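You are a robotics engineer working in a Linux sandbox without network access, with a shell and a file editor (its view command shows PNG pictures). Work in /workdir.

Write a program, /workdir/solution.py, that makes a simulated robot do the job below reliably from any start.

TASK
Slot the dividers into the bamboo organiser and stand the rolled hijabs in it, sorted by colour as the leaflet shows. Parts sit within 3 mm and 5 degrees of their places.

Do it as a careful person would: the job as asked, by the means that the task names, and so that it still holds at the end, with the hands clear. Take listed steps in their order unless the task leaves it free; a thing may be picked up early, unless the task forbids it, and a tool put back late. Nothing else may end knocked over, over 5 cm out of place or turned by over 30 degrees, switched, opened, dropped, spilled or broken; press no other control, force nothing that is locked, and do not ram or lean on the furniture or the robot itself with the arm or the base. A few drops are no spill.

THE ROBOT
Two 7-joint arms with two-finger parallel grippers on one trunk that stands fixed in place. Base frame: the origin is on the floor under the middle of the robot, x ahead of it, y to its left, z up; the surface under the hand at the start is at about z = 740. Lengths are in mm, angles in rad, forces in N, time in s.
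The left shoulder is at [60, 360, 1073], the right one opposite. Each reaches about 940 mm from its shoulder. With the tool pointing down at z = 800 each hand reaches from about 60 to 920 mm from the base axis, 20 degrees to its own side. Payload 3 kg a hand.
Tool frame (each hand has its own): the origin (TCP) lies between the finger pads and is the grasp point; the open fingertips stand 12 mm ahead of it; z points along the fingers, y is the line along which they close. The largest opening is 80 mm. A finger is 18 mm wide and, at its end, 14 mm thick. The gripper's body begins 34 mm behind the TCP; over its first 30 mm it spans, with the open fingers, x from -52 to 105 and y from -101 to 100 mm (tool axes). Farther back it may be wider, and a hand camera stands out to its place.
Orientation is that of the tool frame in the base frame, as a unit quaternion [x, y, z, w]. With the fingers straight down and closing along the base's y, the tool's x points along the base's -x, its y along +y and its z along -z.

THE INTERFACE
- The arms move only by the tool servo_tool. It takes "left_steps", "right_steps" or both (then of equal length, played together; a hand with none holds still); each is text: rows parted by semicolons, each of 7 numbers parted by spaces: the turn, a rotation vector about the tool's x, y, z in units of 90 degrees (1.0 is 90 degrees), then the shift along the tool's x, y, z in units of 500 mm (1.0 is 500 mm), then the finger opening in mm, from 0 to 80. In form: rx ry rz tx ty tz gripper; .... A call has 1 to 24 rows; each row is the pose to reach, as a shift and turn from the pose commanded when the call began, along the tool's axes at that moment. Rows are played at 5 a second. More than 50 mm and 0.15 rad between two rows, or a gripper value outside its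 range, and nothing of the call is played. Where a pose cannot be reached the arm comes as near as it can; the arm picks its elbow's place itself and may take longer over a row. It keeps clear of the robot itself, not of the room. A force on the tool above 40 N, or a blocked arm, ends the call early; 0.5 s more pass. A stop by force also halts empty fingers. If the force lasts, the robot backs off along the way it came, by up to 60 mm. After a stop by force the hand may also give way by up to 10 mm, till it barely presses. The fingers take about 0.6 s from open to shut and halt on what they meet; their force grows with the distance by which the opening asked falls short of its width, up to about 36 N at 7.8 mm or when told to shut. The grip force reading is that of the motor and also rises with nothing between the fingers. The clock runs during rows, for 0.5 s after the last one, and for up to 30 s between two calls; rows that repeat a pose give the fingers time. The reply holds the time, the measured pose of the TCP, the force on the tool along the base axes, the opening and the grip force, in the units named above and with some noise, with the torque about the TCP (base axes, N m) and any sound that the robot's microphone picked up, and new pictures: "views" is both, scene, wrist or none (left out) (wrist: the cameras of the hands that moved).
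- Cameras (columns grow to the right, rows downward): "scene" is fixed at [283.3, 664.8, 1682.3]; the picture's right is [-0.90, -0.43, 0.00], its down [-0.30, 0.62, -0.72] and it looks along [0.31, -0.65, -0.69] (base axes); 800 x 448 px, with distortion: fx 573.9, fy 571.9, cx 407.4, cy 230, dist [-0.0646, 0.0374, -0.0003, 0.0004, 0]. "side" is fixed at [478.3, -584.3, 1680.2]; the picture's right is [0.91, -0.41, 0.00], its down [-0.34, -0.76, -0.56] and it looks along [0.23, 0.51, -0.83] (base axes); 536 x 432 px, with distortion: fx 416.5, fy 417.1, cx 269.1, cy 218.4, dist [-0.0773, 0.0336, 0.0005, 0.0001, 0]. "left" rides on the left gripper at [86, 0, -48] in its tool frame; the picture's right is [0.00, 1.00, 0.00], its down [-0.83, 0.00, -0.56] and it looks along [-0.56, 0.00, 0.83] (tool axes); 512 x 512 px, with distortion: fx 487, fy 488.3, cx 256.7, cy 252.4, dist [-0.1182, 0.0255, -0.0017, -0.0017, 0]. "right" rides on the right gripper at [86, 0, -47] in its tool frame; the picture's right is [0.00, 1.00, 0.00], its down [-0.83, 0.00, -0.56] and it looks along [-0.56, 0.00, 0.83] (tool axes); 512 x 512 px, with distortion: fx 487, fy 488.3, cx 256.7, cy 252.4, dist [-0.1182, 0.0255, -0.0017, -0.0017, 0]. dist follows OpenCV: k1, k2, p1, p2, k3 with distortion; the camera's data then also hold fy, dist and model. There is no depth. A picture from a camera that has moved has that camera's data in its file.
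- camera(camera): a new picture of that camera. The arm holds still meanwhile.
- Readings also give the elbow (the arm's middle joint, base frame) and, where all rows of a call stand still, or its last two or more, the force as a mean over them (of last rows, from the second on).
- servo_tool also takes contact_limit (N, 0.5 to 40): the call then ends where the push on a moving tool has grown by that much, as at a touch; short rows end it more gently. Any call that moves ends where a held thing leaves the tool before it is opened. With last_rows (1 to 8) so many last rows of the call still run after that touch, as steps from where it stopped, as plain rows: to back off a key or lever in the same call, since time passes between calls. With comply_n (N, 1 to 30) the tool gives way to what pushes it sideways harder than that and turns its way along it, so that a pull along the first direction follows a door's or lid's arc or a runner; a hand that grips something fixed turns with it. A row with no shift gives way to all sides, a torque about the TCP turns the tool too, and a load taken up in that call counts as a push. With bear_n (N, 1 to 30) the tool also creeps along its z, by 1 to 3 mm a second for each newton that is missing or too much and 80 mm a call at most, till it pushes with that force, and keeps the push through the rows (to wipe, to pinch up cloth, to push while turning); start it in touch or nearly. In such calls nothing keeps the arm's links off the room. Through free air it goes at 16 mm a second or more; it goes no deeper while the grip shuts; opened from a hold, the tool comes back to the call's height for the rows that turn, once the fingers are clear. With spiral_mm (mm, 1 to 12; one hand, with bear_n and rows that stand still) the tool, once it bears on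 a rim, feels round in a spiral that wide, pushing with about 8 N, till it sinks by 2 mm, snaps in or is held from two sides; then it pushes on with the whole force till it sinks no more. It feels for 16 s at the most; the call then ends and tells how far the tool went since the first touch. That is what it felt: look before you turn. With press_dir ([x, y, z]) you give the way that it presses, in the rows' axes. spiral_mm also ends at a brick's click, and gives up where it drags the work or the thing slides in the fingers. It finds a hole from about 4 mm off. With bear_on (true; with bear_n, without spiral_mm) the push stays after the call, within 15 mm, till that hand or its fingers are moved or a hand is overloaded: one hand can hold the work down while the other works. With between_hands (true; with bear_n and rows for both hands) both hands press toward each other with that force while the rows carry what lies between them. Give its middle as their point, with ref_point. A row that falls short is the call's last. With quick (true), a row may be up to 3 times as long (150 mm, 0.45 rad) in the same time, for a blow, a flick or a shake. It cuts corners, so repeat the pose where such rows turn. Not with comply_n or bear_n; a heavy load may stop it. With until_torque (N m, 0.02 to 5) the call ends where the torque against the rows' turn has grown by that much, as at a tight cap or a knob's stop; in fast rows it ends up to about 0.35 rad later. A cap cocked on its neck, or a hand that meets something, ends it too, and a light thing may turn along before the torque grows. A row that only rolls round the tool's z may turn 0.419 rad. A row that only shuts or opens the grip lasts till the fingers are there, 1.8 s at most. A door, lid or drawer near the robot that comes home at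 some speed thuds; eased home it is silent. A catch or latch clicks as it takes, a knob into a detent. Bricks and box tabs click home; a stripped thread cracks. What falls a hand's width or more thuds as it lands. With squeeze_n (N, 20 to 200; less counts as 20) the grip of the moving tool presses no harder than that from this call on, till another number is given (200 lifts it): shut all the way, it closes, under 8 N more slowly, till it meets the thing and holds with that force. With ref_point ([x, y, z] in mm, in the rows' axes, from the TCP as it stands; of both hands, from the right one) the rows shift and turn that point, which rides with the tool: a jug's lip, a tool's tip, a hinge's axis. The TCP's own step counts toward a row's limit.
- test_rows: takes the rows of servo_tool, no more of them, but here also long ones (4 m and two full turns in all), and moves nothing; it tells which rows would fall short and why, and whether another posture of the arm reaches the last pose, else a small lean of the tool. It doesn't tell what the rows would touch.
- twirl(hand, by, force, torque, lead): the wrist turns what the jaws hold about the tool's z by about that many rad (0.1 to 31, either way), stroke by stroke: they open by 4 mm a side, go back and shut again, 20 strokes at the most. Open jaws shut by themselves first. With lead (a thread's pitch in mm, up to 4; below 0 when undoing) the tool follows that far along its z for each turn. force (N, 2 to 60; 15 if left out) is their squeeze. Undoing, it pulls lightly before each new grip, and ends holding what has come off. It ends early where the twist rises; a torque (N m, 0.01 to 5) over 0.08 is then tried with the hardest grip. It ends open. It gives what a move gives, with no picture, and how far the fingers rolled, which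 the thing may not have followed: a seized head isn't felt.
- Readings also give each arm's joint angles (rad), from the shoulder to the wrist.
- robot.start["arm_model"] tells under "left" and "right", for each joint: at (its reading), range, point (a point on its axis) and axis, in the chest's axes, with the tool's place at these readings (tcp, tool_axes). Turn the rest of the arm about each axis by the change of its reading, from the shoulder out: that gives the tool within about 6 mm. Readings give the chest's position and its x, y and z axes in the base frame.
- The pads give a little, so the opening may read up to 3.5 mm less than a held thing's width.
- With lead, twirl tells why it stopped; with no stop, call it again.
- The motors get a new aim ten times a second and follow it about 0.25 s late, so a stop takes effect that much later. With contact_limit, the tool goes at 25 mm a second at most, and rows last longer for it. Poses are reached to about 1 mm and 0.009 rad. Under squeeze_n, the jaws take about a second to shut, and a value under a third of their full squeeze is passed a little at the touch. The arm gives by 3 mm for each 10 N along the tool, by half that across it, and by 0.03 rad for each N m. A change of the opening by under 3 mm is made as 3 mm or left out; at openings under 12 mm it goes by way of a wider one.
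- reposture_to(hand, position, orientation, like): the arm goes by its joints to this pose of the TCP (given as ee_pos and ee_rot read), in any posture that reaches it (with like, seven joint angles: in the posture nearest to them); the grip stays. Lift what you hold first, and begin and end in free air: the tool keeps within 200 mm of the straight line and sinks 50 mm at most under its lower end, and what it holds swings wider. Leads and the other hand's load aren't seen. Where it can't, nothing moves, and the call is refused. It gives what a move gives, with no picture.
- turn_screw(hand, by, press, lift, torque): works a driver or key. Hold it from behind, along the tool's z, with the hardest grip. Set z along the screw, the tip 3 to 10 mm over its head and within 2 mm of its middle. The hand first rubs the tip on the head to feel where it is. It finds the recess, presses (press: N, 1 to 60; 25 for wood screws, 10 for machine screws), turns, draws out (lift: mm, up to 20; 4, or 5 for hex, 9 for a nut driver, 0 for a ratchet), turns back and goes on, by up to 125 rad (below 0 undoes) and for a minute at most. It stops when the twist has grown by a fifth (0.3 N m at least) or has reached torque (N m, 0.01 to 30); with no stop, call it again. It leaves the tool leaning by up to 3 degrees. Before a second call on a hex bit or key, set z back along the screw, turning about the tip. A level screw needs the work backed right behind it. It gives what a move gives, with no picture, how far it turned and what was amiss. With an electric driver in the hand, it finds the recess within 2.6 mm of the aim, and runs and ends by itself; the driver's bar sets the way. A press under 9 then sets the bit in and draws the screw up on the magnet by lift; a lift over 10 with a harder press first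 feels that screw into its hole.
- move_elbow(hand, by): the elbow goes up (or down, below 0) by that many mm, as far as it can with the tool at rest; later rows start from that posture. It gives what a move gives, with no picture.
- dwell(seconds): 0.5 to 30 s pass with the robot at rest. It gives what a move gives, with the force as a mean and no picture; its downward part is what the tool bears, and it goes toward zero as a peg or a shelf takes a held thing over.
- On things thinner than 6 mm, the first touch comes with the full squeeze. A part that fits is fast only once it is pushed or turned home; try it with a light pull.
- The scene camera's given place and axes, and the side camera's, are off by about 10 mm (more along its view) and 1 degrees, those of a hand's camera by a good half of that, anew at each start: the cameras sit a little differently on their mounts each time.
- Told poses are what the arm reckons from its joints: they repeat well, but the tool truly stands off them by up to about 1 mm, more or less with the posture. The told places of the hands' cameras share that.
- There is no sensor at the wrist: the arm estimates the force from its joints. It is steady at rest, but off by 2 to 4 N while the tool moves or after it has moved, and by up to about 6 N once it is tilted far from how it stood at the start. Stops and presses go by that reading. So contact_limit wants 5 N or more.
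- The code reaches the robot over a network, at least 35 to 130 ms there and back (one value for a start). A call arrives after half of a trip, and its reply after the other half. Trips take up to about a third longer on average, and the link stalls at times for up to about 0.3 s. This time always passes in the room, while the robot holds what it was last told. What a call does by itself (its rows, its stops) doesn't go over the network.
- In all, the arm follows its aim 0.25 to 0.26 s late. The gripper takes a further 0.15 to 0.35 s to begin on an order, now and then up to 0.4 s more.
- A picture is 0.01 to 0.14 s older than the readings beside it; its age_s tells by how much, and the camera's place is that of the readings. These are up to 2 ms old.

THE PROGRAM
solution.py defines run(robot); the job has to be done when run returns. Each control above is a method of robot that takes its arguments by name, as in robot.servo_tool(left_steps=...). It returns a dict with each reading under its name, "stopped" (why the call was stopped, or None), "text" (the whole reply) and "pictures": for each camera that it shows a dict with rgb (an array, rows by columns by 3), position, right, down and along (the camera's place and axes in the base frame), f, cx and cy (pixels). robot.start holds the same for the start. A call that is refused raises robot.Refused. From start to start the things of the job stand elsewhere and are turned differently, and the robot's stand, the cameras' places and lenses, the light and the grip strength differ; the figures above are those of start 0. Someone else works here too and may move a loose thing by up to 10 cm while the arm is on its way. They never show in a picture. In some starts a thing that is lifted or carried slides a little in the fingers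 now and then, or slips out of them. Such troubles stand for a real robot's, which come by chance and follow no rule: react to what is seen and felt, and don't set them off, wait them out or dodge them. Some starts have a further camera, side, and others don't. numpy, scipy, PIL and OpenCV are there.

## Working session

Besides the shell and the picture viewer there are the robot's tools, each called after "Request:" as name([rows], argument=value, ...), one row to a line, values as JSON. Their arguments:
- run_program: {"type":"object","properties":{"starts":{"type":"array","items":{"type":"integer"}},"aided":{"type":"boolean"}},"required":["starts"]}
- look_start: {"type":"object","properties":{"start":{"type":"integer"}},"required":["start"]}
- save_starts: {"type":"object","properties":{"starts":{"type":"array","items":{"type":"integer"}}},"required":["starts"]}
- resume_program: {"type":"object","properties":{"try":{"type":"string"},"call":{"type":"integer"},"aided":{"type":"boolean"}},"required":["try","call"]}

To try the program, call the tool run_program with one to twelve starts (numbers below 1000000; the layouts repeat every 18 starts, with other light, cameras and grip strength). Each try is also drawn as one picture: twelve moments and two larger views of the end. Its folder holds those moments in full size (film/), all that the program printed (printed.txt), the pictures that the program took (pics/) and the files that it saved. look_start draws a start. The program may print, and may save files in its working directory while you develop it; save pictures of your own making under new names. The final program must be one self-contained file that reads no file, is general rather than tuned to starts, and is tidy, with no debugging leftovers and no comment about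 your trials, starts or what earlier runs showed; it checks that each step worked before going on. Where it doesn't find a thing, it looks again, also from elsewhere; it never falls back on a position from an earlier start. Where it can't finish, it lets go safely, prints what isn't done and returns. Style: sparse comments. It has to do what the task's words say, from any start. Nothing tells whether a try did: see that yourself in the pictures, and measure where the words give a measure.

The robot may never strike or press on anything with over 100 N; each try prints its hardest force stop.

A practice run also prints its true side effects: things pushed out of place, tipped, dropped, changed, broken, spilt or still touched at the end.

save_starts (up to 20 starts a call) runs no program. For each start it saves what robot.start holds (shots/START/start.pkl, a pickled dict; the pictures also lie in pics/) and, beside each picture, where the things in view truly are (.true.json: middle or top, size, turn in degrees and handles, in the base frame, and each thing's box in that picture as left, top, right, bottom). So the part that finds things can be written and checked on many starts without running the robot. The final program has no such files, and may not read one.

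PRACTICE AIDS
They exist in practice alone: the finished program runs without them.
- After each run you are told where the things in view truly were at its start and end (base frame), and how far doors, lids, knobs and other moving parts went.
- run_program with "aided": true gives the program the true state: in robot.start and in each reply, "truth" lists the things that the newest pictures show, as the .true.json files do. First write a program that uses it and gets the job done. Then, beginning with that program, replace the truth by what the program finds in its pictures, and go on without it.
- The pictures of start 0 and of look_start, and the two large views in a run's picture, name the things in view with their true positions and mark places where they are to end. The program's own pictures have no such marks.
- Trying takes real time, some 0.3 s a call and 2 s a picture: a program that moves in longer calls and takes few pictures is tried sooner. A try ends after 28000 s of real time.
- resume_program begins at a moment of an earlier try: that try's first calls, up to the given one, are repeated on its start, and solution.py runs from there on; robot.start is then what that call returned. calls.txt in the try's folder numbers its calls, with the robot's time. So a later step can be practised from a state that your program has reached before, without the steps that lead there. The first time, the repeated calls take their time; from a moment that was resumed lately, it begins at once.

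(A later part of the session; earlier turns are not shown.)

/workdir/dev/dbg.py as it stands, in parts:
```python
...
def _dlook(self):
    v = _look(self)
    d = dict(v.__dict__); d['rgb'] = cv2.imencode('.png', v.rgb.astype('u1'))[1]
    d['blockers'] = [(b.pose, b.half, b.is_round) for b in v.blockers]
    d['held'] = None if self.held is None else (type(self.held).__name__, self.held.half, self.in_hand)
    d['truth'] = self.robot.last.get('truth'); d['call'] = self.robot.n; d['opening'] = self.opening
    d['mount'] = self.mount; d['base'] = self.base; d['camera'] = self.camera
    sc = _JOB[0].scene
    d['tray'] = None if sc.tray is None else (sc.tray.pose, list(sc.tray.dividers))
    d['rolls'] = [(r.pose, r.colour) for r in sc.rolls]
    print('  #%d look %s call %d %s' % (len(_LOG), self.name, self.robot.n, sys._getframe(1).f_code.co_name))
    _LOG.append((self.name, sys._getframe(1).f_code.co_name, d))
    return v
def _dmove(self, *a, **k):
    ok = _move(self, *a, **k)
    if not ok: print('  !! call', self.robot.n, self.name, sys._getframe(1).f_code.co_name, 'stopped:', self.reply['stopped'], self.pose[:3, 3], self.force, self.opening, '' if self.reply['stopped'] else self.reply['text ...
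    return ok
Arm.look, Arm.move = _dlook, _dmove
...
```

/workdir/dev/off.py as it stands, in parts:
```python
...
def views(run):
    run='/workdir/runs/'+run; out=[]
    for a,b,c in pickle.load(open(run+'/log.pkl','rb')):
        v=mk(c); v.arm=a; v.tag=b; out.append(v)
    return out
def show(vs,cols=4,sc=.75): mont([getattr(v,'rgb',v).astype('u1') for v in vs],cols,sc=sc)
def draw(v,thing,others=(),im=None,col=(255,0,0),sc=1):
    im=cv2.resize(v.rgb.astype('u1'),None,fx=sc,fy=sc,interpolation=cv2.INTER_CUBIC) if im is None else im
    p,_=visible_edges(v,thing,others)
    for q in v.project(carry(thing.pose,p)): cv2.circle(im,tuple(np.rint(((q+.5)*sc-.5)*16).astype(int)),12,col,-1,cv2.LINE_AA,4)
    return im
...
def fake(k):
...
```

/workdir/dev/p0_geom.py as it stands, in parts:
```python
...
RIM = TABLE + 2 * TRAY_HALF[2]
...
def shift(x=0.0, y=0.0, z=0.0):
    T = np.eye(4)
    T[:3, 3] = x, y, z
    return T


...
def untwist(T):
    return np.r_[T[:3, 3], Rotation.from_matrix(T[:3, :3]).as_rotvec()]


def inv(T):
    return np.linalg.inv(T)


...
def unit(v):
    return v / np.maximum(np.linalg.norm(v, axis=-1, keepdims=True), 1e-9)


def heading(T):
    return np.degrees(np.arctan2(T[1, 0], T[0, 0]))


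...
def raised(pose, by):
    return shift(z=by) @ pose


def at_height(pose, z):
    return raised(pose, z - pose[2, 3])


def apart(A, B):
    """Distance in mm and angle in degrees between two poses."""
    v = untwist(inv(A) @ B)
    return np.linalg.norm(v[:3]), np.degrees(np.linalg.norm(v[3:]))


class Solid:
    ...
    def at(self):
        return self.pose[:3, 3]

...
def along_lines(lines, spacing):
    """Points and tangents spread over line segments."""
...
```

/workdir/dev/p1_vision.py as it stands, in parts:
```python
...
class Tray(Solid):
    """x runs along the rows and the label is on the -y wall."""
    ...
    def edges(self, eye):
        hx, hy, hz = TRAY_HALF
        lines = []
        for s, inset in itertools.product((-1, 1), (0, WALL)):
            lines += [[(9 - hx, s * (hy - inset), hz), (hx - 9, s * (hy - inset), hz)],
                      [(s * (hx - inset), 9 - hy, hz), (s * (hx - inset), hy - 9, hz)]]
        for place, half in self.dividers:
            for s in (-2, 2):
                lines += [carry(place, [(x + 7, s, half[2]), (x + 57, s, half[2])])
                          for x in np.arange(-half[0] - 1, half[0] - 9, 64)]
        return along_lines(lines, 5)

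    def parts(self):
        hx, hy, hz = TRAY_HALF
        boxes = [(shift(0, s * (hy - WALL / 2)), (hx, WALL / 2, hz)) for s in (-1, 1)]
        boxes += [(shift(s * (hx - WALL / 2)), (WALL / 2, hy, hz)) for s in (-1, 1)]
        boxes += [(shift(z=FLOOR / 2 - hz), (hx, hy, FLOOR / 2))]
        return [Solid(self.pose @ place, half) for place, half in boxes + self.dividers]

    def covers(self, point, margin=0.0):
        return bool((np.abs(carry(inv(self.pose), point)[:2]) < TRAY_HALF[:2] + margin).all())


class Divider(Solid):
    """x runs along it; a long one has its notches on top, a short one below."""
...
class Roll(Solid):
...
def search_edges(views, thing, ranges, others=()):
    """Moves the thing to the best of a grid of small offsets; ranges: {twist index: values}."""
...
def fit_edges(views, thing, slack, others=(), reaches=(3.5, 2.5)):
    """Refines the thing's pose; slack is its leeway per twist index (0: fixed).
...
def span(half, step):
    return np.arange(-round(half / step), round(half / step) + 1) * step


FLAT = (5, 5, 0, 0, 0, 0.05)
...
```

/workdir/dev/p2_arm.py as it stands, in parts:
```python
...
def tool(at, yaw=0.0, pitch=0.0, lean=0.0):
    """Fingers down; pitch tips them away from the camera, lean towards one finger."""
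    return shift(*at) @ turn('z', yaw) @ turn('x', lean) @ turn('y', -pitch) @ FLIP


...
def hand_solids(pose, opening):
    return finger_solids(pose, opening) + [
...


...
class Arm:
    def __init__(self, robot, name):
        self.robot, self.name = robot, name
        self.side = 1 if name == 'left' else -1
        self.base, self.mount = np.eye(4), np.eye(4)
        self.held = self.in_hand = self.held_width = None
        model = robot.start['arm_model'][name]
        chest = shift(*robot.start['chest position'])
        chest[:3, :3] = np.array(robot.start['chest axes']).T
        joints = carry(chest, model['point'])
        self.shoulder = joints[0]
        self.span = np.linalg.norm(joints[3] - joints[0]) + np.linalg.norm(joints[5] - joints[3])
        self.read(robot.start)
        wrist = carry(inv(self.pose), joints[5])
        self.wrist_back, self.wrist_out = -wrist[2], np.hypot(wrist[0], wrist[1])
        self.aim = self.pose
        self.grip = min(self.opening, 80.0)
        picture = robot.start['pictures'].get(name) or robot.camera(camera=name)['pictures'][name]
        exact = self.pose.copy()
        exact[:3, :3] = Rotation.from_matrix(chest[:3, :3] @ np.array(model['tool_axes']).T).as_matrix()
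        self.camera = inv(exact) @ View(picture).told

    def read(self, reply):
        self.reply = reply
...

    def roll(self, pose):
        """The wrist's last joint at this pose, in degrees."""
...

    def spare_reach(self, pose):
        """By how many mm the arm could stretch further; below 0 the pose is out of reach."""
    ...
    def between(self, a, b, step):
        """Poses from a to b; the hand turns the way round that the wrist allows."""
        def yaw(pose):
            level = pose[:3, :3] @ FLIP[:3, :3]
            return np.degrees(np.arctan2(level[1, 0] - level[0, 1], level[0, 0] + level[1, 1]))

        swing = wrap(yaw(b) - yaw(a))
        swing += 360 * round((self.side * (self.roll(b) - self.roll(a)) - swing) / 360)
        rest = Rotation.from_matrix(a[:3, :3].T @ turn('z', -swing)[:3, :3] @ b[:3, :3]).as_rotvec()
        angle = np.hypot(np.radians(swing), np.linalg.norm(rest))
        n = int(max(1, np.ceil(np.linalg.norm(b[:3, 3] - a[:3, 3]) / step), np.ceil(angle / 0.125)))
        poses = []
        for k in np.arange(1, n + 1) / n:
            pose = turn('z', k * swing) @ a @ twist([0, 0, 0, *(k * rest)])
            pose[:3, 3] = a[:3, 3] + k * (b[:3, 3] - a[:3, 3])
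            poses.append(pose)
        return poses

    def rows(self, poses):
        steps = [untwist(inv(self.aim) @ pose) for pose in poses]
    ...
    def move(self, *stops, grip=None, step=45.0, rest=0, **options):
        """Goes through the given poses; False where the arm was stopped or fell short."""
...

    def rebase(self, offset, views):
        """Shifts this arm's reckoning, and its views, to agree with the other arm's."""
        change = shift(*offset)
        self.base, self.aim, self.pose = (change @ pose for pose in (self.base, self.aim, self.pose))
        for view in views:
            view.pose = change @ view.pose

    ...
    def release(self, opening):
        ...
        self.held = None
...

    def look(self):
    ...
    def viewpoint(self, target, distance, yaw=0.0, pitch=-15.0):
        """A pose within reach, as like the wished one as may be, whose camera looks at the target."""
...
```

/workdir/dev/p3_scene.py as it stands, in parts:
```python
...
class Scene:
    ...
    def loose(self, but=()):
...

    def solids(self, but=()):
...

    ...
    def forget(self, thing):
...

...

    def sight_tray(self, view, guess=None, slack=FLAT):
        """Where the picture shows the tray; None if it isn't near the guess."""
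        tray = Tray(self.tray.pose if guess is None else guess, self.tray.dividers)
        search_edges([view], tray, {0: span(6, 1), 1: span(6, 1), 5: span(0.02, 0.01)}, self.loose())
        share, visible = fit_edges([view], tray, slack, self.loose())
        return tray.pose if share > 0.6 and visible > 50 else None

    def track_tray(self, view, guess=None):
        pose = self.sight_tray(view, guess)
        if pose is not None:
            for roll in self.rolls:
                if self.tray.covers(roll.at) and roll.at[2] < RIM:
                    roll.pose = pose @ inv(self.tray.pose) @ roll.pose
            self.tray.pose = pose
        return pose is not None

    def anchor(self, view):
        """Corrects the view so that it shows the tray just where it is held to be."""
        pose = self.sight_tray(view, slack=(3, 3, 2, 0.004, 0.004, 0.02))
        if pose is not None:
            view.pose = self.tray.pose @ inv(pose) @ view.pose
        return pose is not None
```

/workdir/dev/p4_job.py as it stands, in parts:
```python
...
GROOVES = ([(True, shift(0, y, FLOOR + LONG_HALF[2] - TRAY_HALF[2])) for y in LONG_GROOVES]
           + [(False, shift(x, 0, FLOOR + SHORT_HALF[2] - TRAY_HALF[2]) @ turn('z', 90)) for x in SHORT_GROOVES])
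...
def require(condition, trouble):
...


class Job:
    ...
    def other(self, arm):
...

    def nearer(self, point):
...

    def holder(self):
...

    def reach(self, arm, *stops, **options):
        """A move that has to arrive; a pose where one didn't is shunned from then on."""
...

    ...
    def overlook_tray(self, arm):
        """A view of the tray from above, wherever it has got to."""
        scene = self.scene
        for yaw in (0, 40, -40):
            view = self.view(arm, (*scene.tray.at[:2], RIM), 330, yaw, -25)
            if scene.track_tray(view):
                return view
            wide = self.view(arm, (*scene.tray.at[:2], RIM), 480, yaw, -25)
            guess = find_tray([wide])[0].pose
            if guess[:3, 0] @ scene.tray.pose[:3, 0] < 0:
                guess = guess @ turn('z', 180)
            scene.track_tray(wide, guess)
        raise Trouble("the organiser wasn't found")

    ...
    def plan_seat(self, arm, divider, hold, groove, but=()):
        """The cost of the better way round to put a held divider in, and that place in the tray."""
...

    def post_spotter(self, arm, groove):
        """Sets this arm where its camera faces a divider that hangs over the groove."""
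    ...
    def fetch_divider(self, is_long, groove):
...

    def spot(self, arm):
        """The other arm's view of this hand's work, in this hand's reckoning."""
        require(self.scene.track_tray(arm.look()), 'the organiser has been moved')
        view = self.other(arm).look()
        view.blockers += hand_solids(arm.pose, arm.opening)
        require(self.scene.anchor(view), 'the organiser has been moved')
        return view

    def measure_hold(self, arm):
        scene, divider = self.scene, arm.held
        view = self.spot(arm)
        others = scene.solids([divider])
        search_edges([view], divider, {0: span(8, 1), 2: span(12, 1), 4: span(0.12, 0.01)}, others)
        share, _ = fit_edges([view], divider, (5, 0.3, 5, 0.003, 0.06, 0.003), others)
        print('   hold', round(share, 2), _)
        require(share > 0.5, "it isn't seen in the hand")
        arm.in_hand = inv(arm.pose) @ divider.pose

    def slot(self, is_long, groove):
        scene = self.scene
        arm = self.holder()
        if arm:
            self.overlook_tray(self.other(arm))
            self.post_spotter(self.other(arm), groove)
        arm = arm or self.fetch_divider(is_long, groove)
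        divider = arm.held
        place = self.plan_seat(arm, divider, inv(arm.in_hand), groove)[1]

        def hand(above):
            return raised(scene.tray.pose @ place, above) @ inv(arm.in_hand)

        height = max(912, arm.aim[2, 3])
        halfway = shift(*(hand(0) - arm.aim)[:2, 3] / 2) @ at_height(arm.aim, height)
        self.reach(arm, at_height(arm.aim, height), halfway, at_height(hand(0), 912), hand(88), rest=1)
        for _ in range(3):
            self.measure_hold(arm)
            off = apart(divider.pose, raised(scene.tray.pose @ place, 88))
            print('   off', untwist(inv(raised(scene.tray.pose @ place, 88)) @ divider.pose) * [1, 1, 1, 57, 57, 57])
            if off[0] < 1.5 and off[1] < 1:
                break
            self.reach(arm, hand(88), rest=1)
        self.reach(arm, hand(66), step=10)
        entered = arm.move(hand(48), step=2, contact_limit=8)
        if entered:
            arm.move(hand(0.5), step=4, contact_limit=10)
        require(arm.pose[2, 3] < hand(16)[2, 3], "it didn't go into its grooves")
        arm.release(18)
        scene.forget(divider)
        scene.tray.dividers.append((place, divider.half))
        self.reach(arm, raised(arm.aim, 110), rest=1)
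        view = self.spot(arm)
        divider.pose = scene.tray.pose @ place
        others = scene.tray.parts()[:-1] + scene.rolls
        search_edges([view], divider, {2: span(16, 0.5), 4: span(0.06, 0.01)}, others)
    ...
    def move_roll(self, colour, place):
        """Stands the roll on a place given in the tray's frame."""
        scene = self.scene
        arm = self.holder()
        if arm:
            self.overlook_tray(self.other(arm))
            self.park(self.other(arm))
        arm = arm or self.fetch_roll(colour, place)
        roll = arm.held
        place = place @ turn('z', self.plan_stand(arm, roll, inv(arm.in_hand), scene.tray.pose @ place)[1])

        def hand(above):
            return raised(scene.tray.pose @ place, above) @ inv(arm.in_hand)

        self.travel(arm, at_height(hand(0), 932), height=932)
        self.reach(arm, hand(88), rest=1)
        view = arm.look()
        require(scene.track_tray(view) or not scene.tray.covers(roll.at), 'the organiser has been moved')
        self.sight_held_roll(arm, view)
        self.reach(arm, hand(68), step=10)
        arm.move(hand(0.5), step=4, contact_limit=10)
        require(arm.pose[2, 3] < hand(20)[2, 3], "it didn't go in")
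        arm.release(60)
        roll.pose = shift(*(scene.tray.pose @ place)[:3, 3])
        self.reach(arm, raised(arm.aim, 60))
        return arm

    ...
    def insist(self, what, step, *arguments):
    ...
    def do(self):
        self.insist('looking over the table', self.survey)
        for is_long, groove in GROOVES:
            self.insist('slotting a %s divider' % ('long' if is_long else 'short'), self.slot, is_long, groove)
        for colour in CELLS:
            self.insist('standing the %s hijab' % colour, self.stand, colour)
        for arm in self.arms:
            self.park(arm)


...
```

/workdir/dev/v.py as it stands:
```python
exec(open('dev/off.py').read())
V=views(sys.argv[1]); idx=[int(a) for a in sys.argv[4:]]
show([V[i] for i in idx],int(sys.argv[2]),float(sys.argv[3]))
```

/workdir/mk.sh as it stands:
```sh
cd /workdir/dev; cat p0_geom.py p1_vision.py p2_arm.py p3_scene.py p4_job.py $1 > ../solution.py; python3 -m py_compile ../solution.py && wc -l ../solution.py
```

```bash
cd /workdir; cat > dev/t12.py <<'E'
exec(open('dev/off.py').read())
from kin import *
job=fake(0); a=job.arms[0]
m=a.robot.start['arm_model']['left']; print(np.array(m['range']).T); print(np.array(m['point'])); print(np.array(m['axis']),m['at'])
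P=shift(654.4,-64.3,1040.6); P[:3,:3]=Rotation.from_quat([-0.16,0.968,-0.024,-0.193]).as_matrix()
print(a.spare_reach(P),a.roll(P))
v=a.viewpoint(np.array([634,-79,804.]),330,0,-25); print(v[:3,3],a.spare_reach(v),apart(v,P))
E
python3 dev/t12.py; grep -E '!!' runs/011_start4/dbg.txt | head -1 | cut -c300-; grep -v ' look ' runs/011_start7/dbg.txt | cut -c1-150 | head -32;  grep -n -E 'look|NOTE' runs/011_start10/dbg.txt | sed -n 24,50p | cut -c1-70
```

```text
[[-2.86 -1.73 -2.86  0.1  -2.86 -0.58 -3.65]
 [ 2.86  1.73  2.86  3.04  2.86  3.12  2.08]]
[[ 60.  360.    0. ]
 [ 60.  360.    0. ]
 [-42.  293.8 291.7]
 [ 21.8 335.4 323.4]
 [337.9 541.2 214.2]
 [337.9 541.2 214.2]
 [411.8 589.2 107.2]]
[[ 0.    0.   -1.  ]
 [-0.54  0.84  0.  ]
 [ 0.32  0.21 -0.92]
 [-0.55  0.84 -0.  ]
 [-0.74 -0.48  0.47]
 [-0.55  0.84 -0.  ]
 [-0.    0.    1.  ]] [-0.57561, -0.39514, -0.00175, 2.45934, -0.00017, 1.07652, -0.57701]
-0.10062794920816032 55.64573871152038
[ 637.82  -75.84 1051.1 ] 19.28822876445588 (np.float64(22.767800016383944), np.float64(11.744322181445831))
s: [-0.087, -0.728, -0.115, 2.7, -0.086, 1.166, -0.136] left_elbow: [-88.9, 356.9, 1362.9] right_ee_pos: [564.9, 21.1, 1016.5] right_ee_rot: [-0.126, 0.981, -0.017, -0.144] right_ft_force: [-0.6, -2.4, 1.3]
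   hover left 0.76 76 -48.0 0
   hold 0.98 161
   off [-0.1 -2.2 -0.8 -0.4  0.3 -0.1]
   hold 0.98 160
   off [ 0.1  0.8  0.6 -0.2 -0.3  0.5]
   seated 0.9508196721311475 [ 0.  -0.2 -0.  -0.  -0.  -0. ]
   hover left 0.82 102 48.0 0
   hold 0.98 161
   off [-0.3 -1.8  0.  -0.8  0.  -0.2]
   hold 0.96 161
   off [ 0.3  0.7  0.5 -0.1  0.1  0.3]
   seated 0.9426229508196722 [ 0.  -2.3 -2.1  0.   0.   0. ]
   hover right 0.81 70 0.0 0
   hold 0.88 101
   off [ 1.3  2.9  0.6 -2.  -0.  -0. ]
   hold 0.9 102
   off [ 1.   0.4 -0.   0.2 -0.3  0.2]
  !! call 112 right slot stopped: stopped in row 7 (right hand): the force on the tool changed by as much as was asked; the commanded pose now lies on
  NOTE slotting a short divider it didn't go into its grooves
   hold 0.92 101
   off [ 0.3 -1.2 -0.5  0.   0.2 -0.2]
  !! call 123 right slot stopped: stopped in row 12 (right hand): the force on the tool changed by as much as was asked; the commanded pose now lies o
   seated 0.9848484848484849 [ 0.   0.1 -0.1 -0.   0.1  0. ]
   hover right 0.93 70 0.0 0
   hold 0.97 99
   off [ 1.7  5.2  4.  -2.1 -0.7  0.7]
   hold 0.92 99
   off [-1.  -0.1 -0.8  0.2  0.1 -0.1]
  !! call 149 right slot stopped: stopped in row 12 (right hand): the force on the tool changed by as much as was asked; the commanded pose now lies o
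   seated 0.9848484848484849 [-0.   0.1 -0.2  0.  -0.  -0. ]
   hover right 1.0 70 0.0 -6
   hold 0.91 99
27:  #23 look left call 60 spot
28:  #24 look right call 61 spot
30:  #25 look left call 64 view
31:  #26 look left call 66 view
32:  #27 look left call 69 fetch_divider
34:  #28 look left call 76 spot
35:  NOTE slotting a long divider the organiser has been moved
36:  #29 look right call 80 view
37:  #30 look left call 83 spot
38:  NOTE slotting a long divider the organiser has been moved
39:  #31 look right call 87 view
40:  #32 look left call 90 spot
41:  NOTE slotting a long divider the organiser has been moved
42:  #33 look right call 94 view
43:  #34 look left call 97 spot
44:  #35 look right call 98 spot
47:  #36 look left call 100 spot
48:  #37 look right call 101 spot
52:  #38 look left call 107 spot
53:  NOTE slotting a long divider the organiser has been moved
54:  #39 look left call 112 view
55:  #40 look left call 114 view
56:  #41 look left call 116 view
57:  #42 look right call 119 view
58:  #43 look right call 121 view
59:  NOTE slotting a long divider it wasn't found
60:  #44 look left call 124 view
```

```bash
cd /workdir; python3 dev/v.py 011_start10 4 .75 27 28 30 33 34 35 38 21; python3 - <<'E'
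s=open('dev/dbg.py').read()
s=s.replace("self.reply['text'][:420].replace('\\n',' '))","[l for l in self.reply['text'].split('\\n') if ':' not in l[:20] or 'short' in l][:2], self.reply[self.name + '_joint angles'])")
s=s.replace("sys._getframe(1).f_code.co_name))\n    _LOG","sys._getframe(1).f_code.co_name), np.round(self.reply[self.name + '_joint angles'], 1))\n    _LOG")
open('dev/dbg.py','w').write(s)
E
grep -n "look %s" dev/dbg.py
```

```text
29:    print('  #%d look %s call %d %s' % (len(_LOG), self.name, self.robot.n, sys._getframe(1).f_code.co_name), np.round(self.reply[self.name + '_joint angles'], 1))
```

View /workdir/pics/a.png

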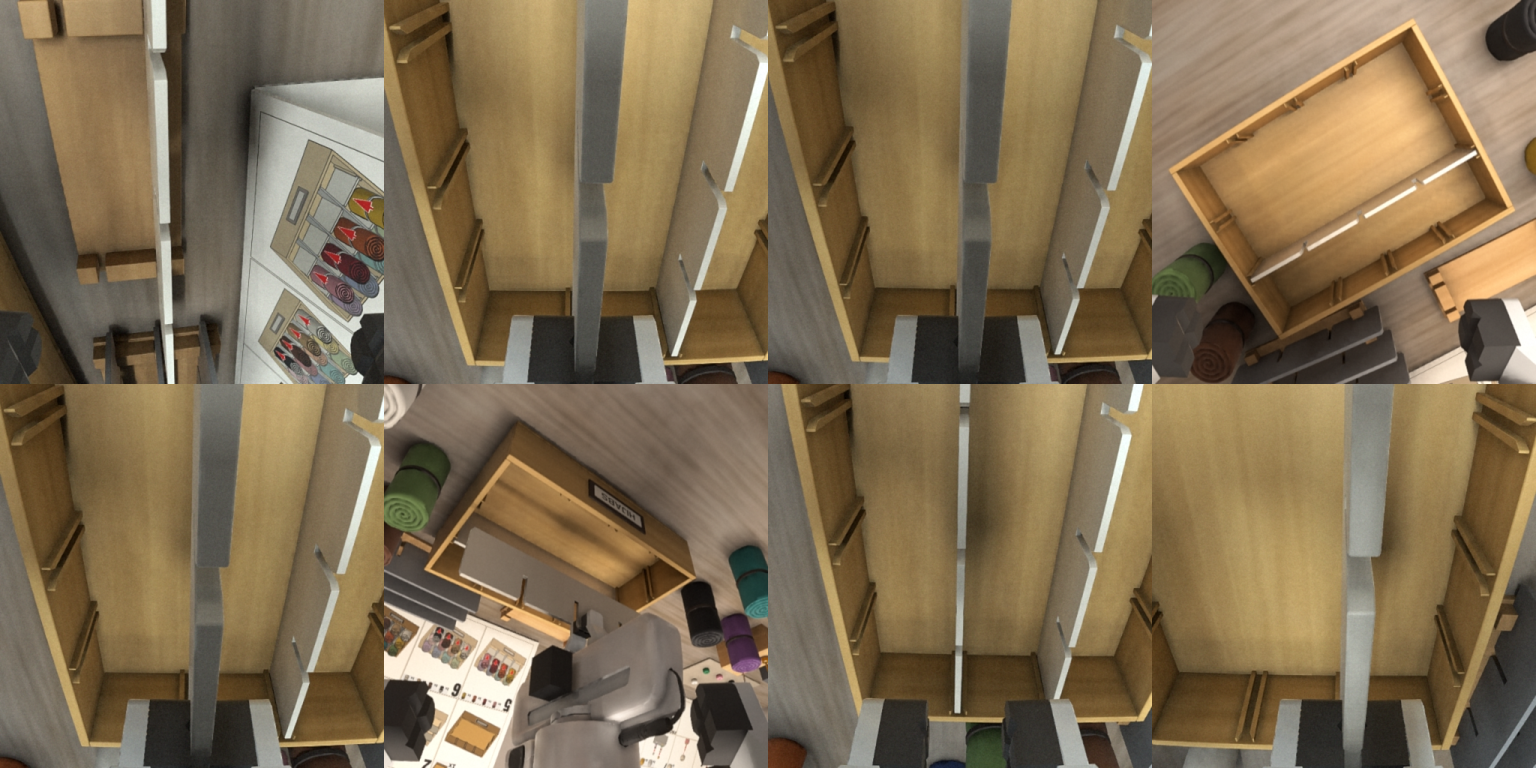

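```bash
cd /workdir; cat > dev/t13.py <<'E'
exec(open('dev/off.py').read())
ims=[]
for run in sys.argv[1:]:
  V=views(run)
  for k,v in enumerate(V):
    if v.tag!='spot' or v.tool[2,3]>960: continue
    j=max(i for i in range(k) if V[i].tag=='view' and V[i].arm==v.arm)
    tray=Tray(*V[j+1].tray); tray.dividers=v.tray[1]; p0=tray.pose
    oth=[Roll(p) for p,c in v.rolls]+([Divider(v.tool@v.held[2],v.held[1][0]>100)] if v.held else [])
    r=fit_edges([v],tray,(2,2,0,0,0,.01),oth,reaches=(6,3))
    d=(inv(v.tool)@tray.pose@inv(p0)@v.tool)[:2,3]
    print(run,k,v.arm,'held' if v.held else '    ',len(tray.dividers),'%.2f %d'%r,d,'%.2f'%heading(inv(p0)@tray.pose), 'used',(inv(v.tool)@V[k+1].tray[0]@inv(p0)@v.tool)[:2,3])
    if (run,k) in (('011_start10',28),('011_start10',38),('011_start7',35),('011_start7',37)): ims.append(draw(v,tray,oth))
show(ims,4,.75)
E
python3 dev/t13.py 011_start10 011_start7 011_start6
```

```text
011_start10 21 left held 0 0.99 73 [-0.48  0.07] -0.04 used [-0.48  0.07]
011_start10 23 left      1 0.89 160 [0.22 0.44] 0.07 used [0.22 0.44]
011_start10 28 left held 1 0.59 126 [-1.19  0.08] 0.02 used [0. 0.]
011_start10 30 left held 1 0.60 129 [-1.3   0.24] 0.04 used [-0.28  0.5 ]
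011_start10 32 left held 1 0.60 128 [-0.99  0.  ] 0.02 used [-0.31  0.64]
011_start10 34 left held 1 0.58 122 [-0.9   0.07] 0.02 used [-0.28  0.66]
011_start10 36 left held 1 0.58 118 [-0.89  0.12] 0.00 used [-0.28  0.74]
011_start10 38 left      2 0.64 203 [0.84 1.88] -0.24 used [-0.28  0.73]
011_start7 21 left held 0 0.92 90 [-0.2  -0.13] 0.06 used [-0.2  -0.14]
011_start7 23 left held 0 1.00 89 [-0.23  0.14] -0.02 used [-0.23  0.15]
011_start7 25 left      1 0.85 176 [ 0.08 -0.35] 0.08 used [ 0.08 -0.35]
011_start7 30 left held 1 0.97 147 [-0.01  0.53] 0.04 used [6.42 0.5 ]
011_start7 32 left held 1 0.97 152 [-0.04  0.49] 0.08 used [2.4  0.49]
011_start7 34 left      2 0.83 244 [0.26 0.14] 0.08 used [0.27 0.14]
011_start7 39 right held 2 0.89 165 [0.39 0.51] 0.04 used [0.39 0.51]
011_start7 41 right held 2 0.89 169 [ 0.37 -0.27] 0.04 used [ 0.37 -0.27]
011_start7 44 right held 2 0.81 173 [0.31 0.26] 0.06 used [0.31 0.26]
011_start7 46 right      3 0.93 273 [ 1.88 -0.73] 0.19 used [ 1.88 -0.73]
011_start7 51 right held 3 0.80 192 [-0.01  0.38] 0.00 used [-0.01  0.38]
011_start7 53 right held 3 0.79 195 [-0.11  0.1 ] 0.01 used [-0.14  0.1 ]
011_start7 55 right      4 0.87 306 [0.79 1.25] -0.14 used [ 0.76 -2.75]
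011_start7 60 right held 4 0.79 217 [ 1.11 -0.29] -0.32 used [ 1.11 -0.29]
011_start7 62 right      5 0.88 337 [0.45 0.04] 0.07 used [0.45 0.04]
011_start6 21 left held 0 1.00 105 [-0.39 -0.54] 0.02 used [-0.39 -0.54]
011_start6 23 left      1 0.89 171 [-0.55 -0.56] 0.03 used [-0.56 -0.56]
011_start6 28 left held 1 0.59 164 [-0.71  0.17] -0.04 used [0. 0.]
011_start6 30 left held 1 0.60 163 [-0.44 -1.38] 0.21 used [ 0.13 -0.34]
011_start6 32 left held 1 0.60 164 [-0.18 -0.1 ] -0.09 used [-0.17 -0.44]
011_start6 34 left held 1 0.60 163 [-0.89 -1.46] 0.15 used [-0.27 -0.41]
011_start6 36 left      2 0.83 234 [ 0.41 -0.36] -0.10 used [ 0.42 -0.33]
011_start6 41 right held 2 0.97 174 [-0.53 -1.21] 0.07 used [-0.52 -1.21]
011_start6 43 right      3 0.92 287 [-0.56 -1.09] 0.12 used [-0.56 -1.09]
011_start6 48 right held 3 0.93 201 [ 0.14 -0.56] 0.24 used [ 0.14 -0.56]
011_start6 50 right      4 0.97 319 [ 0.2  -0.46] 0.17 used [ 0.2  -0.47]
011_start6 55 right held 4 0.90 226 [ 0.84 -0.77] 0.09 used [ 0.85 -0.77]
011_start6 57 right      5 0.80 315 [ 0.54 -0.96] 0.19 used [ 0.54 -0.97]
```

View /workdir/pics/a.png

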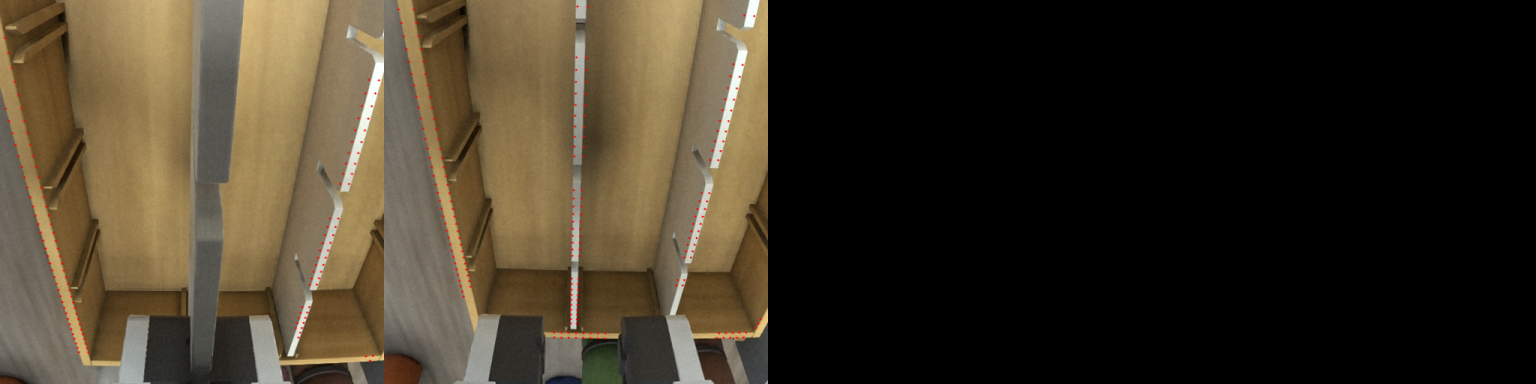

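```bash
cd /workdir/dev; python3 - <<'E'
s=open('p1_vision.py').read()
a=s.index("        for place, half in self.dividers:\n            for s in (-2, 2)"); b=s.index("        return along_lines(lines, 5)")
s=s[:a]+s[b:]
open('p1_vision.py','w').write(s)

s=open('p3_scene.py').read()
a=s.index("    def sight_tray")
s=s[:a]+'''    def sight_tray(self, view, guess=None, slack=FLAT):
        """Where a picture of the whole tray shows it; None if it isn't near the guess."""
        tray = Tray(self.tray.pose if guess is None else guess)
        search_edges([view], tray, {0: span(6, 1), 1: span(6, 1), 5: span(0.02, 0.01)}, self.loose())
        share, visible = fit_edges([view], tray, slack, self.loose())
        return tray.pose if share > 0.7 and visible > 100 else None

    def move_tray(self, pose):
        for roll in self.rolls:
            if self.tray.covers(roll.at) and roll.at[2] < RIM:
                roll.pose = pose @ inv(self.tray.pose) @ roll.pose
        self.tray.pose = pose

    def refine_tray(self, view):
        """Takes what a close view of part of the rim adds; False if it gainsays the tray's place."""
        tray = Tray(self.tray.pose)
        share, visible = fit_edges([view], tray, (1.5, 1.5, 0, 0, 0, 0.002), self.loose(), reaches=(7, 3))
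        if share > 0.7 and visible > 25:
            self.move_tray(tray.pose)
        return share > 0.4 or visible < 40

    def anchor(self, view):
        """Corrects the view so that it shows the tray just where it is held to be."""
        pose = self.sight_tray(view, slack=(3, 3, 2, 0.004, 0.004, 0.02))
        if pose is None or apart(pose, self.tray.pose)[0] > 6:
            return False
        view.pose = self.tray.pose @ inv(pose) @ view.pose
        return True
'''
open('p3_scene.py','w').write(s)

s=open('p2_arm.py').read()
s=s.replace("""            pose[:3, 3] = a[:3, 3] + k * (b[:3, 3] - a[:3, 3])
""","""            pose[:3, 3] = a[:3, 3] + k * (b[:3, 3] - a[:3, 3])
            if angle > 0.25:
                lack = min(self.spare_reach(a), self.spare_reach(b), 15) - self.spare_reach(pose)
                pose[:2, 3] += unit((self.shoulder - pose[:3, 3])[:2]) * np.clip(1.3 * lack, 0, 40)
""")
s=s.replace("""    def rebase(""","""    def settle(self, pose, within=0.4):
        \"\"\"Works off what the arm's last move fell short of this pose.\"\"\"
        for _ in range(3):
            print('   settle', (pose - self.pose)[:3, 3])
            if np.linalg.norm((pose - self.pose)[:2, 3]) < within:
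                break
            self.aim = self.pose
            self.move(pose, rest=1)

    def rebase(""")
s=s.replace("""        self.held = self.in_hand = self.held_width = None
""","""        self.held = self.in_hand = self.held_width = None
        self.misses = []
""")
open('p2_arm.py','w').write(s)

s=open('p4_job.py').read()
s=s.replace("""            if scene.track_tray(view):
                return view
""","""            pose = scene.sight_tray(view)
            if pose is not None:
                scene.move_tray(pose)
                return view
""")
s=s.replace("""            scene.track_tray(wide, guess)
""","""            pose = scene.sight_tray(wide, guess)
            if pose is not None:
                scene.move_tray(pose)
""")
a=s.index("    def spot("); b=s.index("    # rolls\n")
s=s[:a]+'''    def spot(self, arm):
        """This hand's own view of its work, and the other's in this hand's reckoning."""
        own, view = arm.look(), self.other(arm).look()
        view.blockers += hand_solids(arm.pose, arm.opening)
        require(self.scene.refine_tray(own) and self.scene.anchor(view), 'the organiser has been moved')
        return own, view

    def measure_hold(self, arm):
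        scene, divider = self.scene, arm.held
        view = self.spot(arm)[1]
        others = scene.solids([divider])
        search_edges([view], divider, {0: span(8, 1), 2: span(12, 1), 4: span(0.12, 0.01)}, others)
        share, _ = fit_edges([view], divider, (5, 0.3, 5, 0.003, 0.06, 0.003), others)
        print('   hold', round(share, 2), _)
        require(share > 0.5, "it isn't seen in the hand")
        arm.in_hand = inv(arm.pose) @ divider.pose

    def insert(self, arm, groove):
        scene, divider = self.scene, arm.held
        place = self.plan_seat(arm, divider, inv(arm.in_hand), groove)[1]

        def hand(above):
            return raised(scene.tray.pose @ place, above) @ inv(arm.in_hand)

        height = max(912, arm.aim[2, 3])
        halfway = shift(*(hand(0) - arm.aim)[:2, 3] / 2) @ at_height(arm.aim, height)
        self.reach(arm, at_height(arm.aim, height), halfway, at_height(hand(0), 912), hand(88), rest=1)
        for _ in range(3):
            self.measure_hold(arm)
            off = apart(divider.pose, raised(scene.tray.pose @ place, 88))
            print('   off', untwist(inv(raised(scene.tray.pose @ place, 88)) @ divider.pose) * [1, 1, 1, 57, 57, 57])
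            if off[0] < 3 and off[1] < 1.5:
                break
            self.reach(arm, hand(88), rest=1)
        self.reach(arm, hand(64), step=10, rest=1)
        arm.settle(hand(64), 0.6)
        if arm.move(hand(48), step=2, contact_limit=8):
            arm.move(hand(0.5), step=4, contact_limit=10)
        require(arm.pose[2, 3] < hand(16)[2, 3], "it didn't go into its grooves")
        arm.release(18)
        scene.forget(divider)
        scene.tray.dividers.append((place, divider.half))
        self.reach(arm, raised(arm.aim, 110), rest=1)

    def slot(self, number):
        scene = self.scene
        is_long, groove = GROOVES[number]
        arm = self.holder()
        if len(scene.tray.dividers) > number:
            views = [self.overlook_tray(self.nearer(scene.tray.at))]
            views.append(self.view(self.nearer(scene.tray.at), (*scene.tray.at[:2], RIM), 330, 45, 5))
            require(scene.anchor(views[1]), 'the organiser has been moved')
        else:
            if arm:
                self.overlook_tray(self.other(arm))
                self.post_spotter(self.other(arm), groove)
            arm = arm or self.fetch_divider(is_long, groove)
            self.insert(arm, groove)
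            views = self.spot(arm)
        divider = Divider(scene.tray.pose @ groove, is_long)
        others = scene.tray.parts()[:-1] + scene.rolls
        search_edges(views, divider, {1: span(2, 0.5), 2: span(16, 0.5), 4: span(0.06, 0.01)}, others)
        share, _ = fit_edges(views, divider, (0, 2, 5, 0, 0.05, 0.01), others, reaches=(5, 2.5))
        print('   seated', share, untwist(inv(scene.tray.pose @ groove) @ divider.pose) * [1, 1, 1, 57, 57, 57])

'''+s[b:]
s=s.replace("""        require(scene.track_tray(view) or not scene.tray.covers(roll.at), 'the""","""        require(scene.refine_tray(view), 'the""")
s=s.replace("""        arm.move(hand(0.5), step=4, contact_limit=10)
        require(arm.pose[2, 3] < hand(20)[2, 3], "it didn't go in")""","""        if arm.move(hand(3), step=4, contact_limit=10, rest=1):
            arm.settle(hand(3))
            arm.move(hand(0.3), contact_limit=10)
        require(arm.pose[2, 3] < hand(20)[2, 3], "it didn't go in")""")
s=s.replace("""        for is_long, groove in GROOVES:
            self.insist('slotting a %s divider' % ('long' if is_long else 'short'), self.slot, is_long, groove)""","""        for number in range(len(GROOVES)):
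            self.insist('slotting divider %d' % (number + 1), self.slot, number)""")
open('p4_job.py','w').write(s)
E
cd ..; sh mk.sh dbg.py
```

```text
1397 ../solution.py
```

Request:
run_program(starts=[0,4,7], aided=true)

```text
start 0: the program ran to its end; ended at 211 s after 128 calls; force stops 0; side effects: long divider0 is still touched; picture: runs/012_start0/film.png
truly, at the start (base frame, mm): bamboo organiser middle [634.0, -79.0, 772.0], turned -91.0 degrees; long divider middle [820.0, 53.0, 775.0], turned -92.0 degrees; long divider middle [855.0, 52.0, 775.0], turned -92.0 degrees; short divider middle [792.0, -210.0, 775.0], turned -90.0 degrees; short divider middle [827.0, -210.0, 775.0], turned -90.0 degrees; short divider middle [862.0, -210.0, 775.0], turned -90.0 degrees; rolled hijab middle [657.0, -260.0, 786.0], turned 19.0 degrees; rolled hijab middle [458.0, 57.0, 786.0], turned 10.0 degrees; rolled hijab middle [675.0, -368.0, 786.0], turned -126.0 degrees; rolled hijab middle [627.0, 207.0, 786.0], turned 104.0 degrees; rolled hijab middle [754.0, 117.0, 786.0], turned 41.0 degrees; rolled hijab middle [586.0, -396.0, 786.0], turned 102.0 degrees; rolled hijab middle [731.0, 254.0, 786.0], turned -111.0 degrees; rolled hijab middle [863.0, -383.0, 786.0], turned -164.0 degrees; rolled hijab middle [434.0, -269.0, 786.0], turned -30.0 degrees; rolled hijab middle [730.0, -256.0, 786.0], turned 89.0 degrees
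truly, at the end (base frame, mm): bamboo organiser middle [635.0, -77.0, 772.0], turned -91.0 degrees; long divider middle [670.0, -83.0, 857.0], turned -92.0 degrees; long divider middle [850.0, 55.0, 775.0], turned -91.0 degrees; short divider middle [792.0, -210.0, 775.0], turned -90.0 degrees; short divider middle [827.0, -210.0, 775.0], turned -90.0 degrees; short divider middle [862.0, -210.0, 775.0], turned -90.0 degrees; rolled hijab middle [657.0, -260.0, 786.0], turned 19.0 degrees; rolled hijab middle [458.0, 57.0, 786.0], turned 10.0 degrees; rolled hijab middle [675.0, -368.0, 786.0], turned -126.0 degrees; rolled hijab middle [627.0, 207.0, 786.0], turned 104.0 degrees; rolled hijab middle [754.0, 117.0, 786.0], turned 41.0 degrees; rolled hijab middle [586.0, -396.0, 786.0], turned 102.0 degrees; rolled hijab middle [731.0, 254.0, 786.0], turned -111.0 degrees; rolled hijab middle [863.0, -383.0, 786.0], turned -164.0 degrees; rolled hijab middle [434.0, -269.0, 786.0], turned -30.0 degrees; rolled hijab middle [469.0, 227.0, 786.0], turned 32.0 degrees
  NOTE slotting divider 1 it isn't seen in the hand
  NOTE slotting divider 1 it isn't seen in the hand
  NOTE slotting divider 1 it isn't seen in the hand
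Not done: slotting divider 1 (it isn't seen in the hand)
END 211.2 205.3

start 4: the program ran to its end; ended at 345 s after 197 calls; force stops 0; side effects: short divider2 is still touched; picture: runs/012_start4/film.png
truly, at the start (base frame, mm): bamboo organiser middle [580.0, 33.0, 772.0], turned -90.0 degrees; long divider middle [768.0, 140.0, 775.0], turned -96.0 degrees; long divider middle [803.0, 136.0, 775.0], turned -96.0 degrees; short divider middle [745.0, -128.0, 775.0], turned -92.0 degrees; short divider middle [780.0, -130.0, 775.0], turned -92.0 degrees; short divider middle [815.0, -131.0, 775.0], turned -92.0 degrees; rolled hijab middle [588.0, -156.0, 786.0], turned 18.0 degrees; rolled hijab middle [510.0, 227.0, 786.0], turned -94.0 degrees; rolled hijab middle [548.0, -240.0, 786.0], turned -169.0 degrees; rolled hijab middle [601.0, 338.0, 786.0], turned 171.0 degrees; rolled hijab middle [687.0, 220.0, 786.0], turned 44.0 degrees; rolled hijab middle [627.0, -252.0, 786.0], turned 11.0 degrees; rolled hijab middle [690.0, 310.0, 786.0], turned -125.0 degrees; rolled hijab middle [697.0, -356.0, 786.0], turned -140.0 degrees; rolled hijab middle [392.0, -121.0, 786.0], turned 93.0 degrees; rolled hijab middle [435.0, 249.0, 786.0], turned 147.0 degrees
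truly, at the end (base frame, mm): bamboo organiser middle [582.0, 33.0, 772.0], turned -90.0 degrees; long divider middle [615.0, 33.0, 774.0], turned -90.0 degrees; long divider middle [551.0, 33.0, 774.0], turned -90.0 degrees; short divider middle [583.0, 97.0, 774.0], turned -180.0 degrees; short divider middle [583.0, 33.0, 774.0], turned 180.0 degrees; short divider middle [582.0, -31.0, 856.0], turned -180.0 degrees; rolled hijab middle [588.0, -156.0, 786.0], turned 18.0 degrees; rolled hijab middle [510.0, 227.0, 786.0], turned -94.0 degrees; rolled hijab middle [548.0, -240.0, 786.0], turned -169.0 degrees; rolled hijab middle [601.0, 338.0, 786.0], turned 171.0 degrees; rolled hijab middle [687.0, 220.0, 786.0], turned 44.0 degrees; rolled hijab middle [627.0, -252.0, 786.0], turned 11.0 degrees; rolled hijab middle [690.0, 310.0, 786.0], turned -125.0 degrees; rolled hijab middle [697.0, -356.0, 786.0], turned -140.0 degrees; rolled hijab middle [392.0, -121.0, 786.0], turned 93.0 degrees; rolled hijab middle [435.0, 249.0, 786.0], turned 147.0 degrees
  NOTE slotting divider 5 the organiser has been moved
  NOTE slotting divider 5 the organiser has been moved
  NOTE slotting divider 5 the organiser has been moved
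Not done: slotting divider 5 (the organiser has been moved)
END 341.2 344.9

start 7: the program ran to its end; ended at 286 s after 164 calls; force stops 0; side effects: none; picture: runs/012_start7/film.png
truly, at the start (base frame, mm): bamboo organiser middle [553.0, -100.0, 772.0], turned 6.0 degrees; long divider middle [762.0, 73.0, 775.0], turned -87.0 degrees; long divider middle [797.0, 75.0, 775.0], turned -87.0 degrees; short divider middle [737.0, -262.0, 775.0], turned -86.0 degrees; short divider middle [772.0, -259.0, 775.0], turned -86.0 degrees; short divider middle [807.0, -256.0, 775.0], turned -86.0 degrees; rolled hijab middle [530.0, -325.0, 786.0], turned -56.0 degrees; rolled hijab middle [395.0, 77.0, 786.0], turned -85.0 degrees; rolled hijab middle [579.0, -446.0, 786.0], turned -34.0 degrees; rolled hijab middle [613.0, 163.0, 786.0], turned -179.0 degrees; rolled hijab middle [687.0, 70.0, 786.0], turned 44.0 degrees; rolled hijab middle [478.0, -450.0, 786.0], turned -70.0 degrees; rolled hijab middle [699.0, 177.0, 786.0], turned -93.0 degrees; rolled hijab middle [740.0, -450.0, 786.0], turned -42.0 degrees; rolled hijab middle [378.0, -325.0, 786.0], turned -106.0 degrees; rolled hijab middle [522.0, 169.0, 786.0], turned 123.0 degrees
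truly, at the end (base frame, mm): bamboo organiser middle [527.0, -102.0, 772.0], turned 8.0 degrees; long divider middle [522.0, -70.0, 774.0], turned -172.0 degrees; long divider middle [797.0, 75.0, 775.0], turned -87.0 degrees; short divider middle [737.0, -262.0, 775.0], turned -86.0 degrees; short divider middle [772.0, -259.0, 775.0], turned -86.0 degrees; short divider middle [807.0, -256.0, 775.0], turned -86.0 degrees; rolled hijab middle [530.0, -325.0, 786.0], turned -56.0 degrees; rolled hijab middle [395.0, 77.0, 786.0], turned -85.0 degrees; rolled hijab middle [579.0, -446.0, 786.0], turned -34.0 degrees; rolled hijab middle [613.0, 163.0, 786.0], turned -179.0 degrees; rolled hijab middle [687.0, 70.0, 786.0], turned 44.0 degrees; rolled hijab middle [478.0, -450.0, 786.0], turned -70.0 degrees; rolled hijab middle [699.0, 177.0, 786.0], turned -93.0 degrees; rolled hijab middle [740.0, -450.0, 786.0], turned -42.0 degrees; rolled hijab middle [378.0, -325.0, 786.0], turned -106.0 degrees; rolled hijab middle [522.0, 169.0, 786.0], turned 123.0 degrees
  NOTE slotting divider 1 it didn't go into its grooves
  NOTE slotting divider 1 it didn't go into its grooves
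  NOTE slotting divider 1 the organiser has been moved
Not done: slotting divider 1 (the organiser has been moved)
END 285.8 266.4
```

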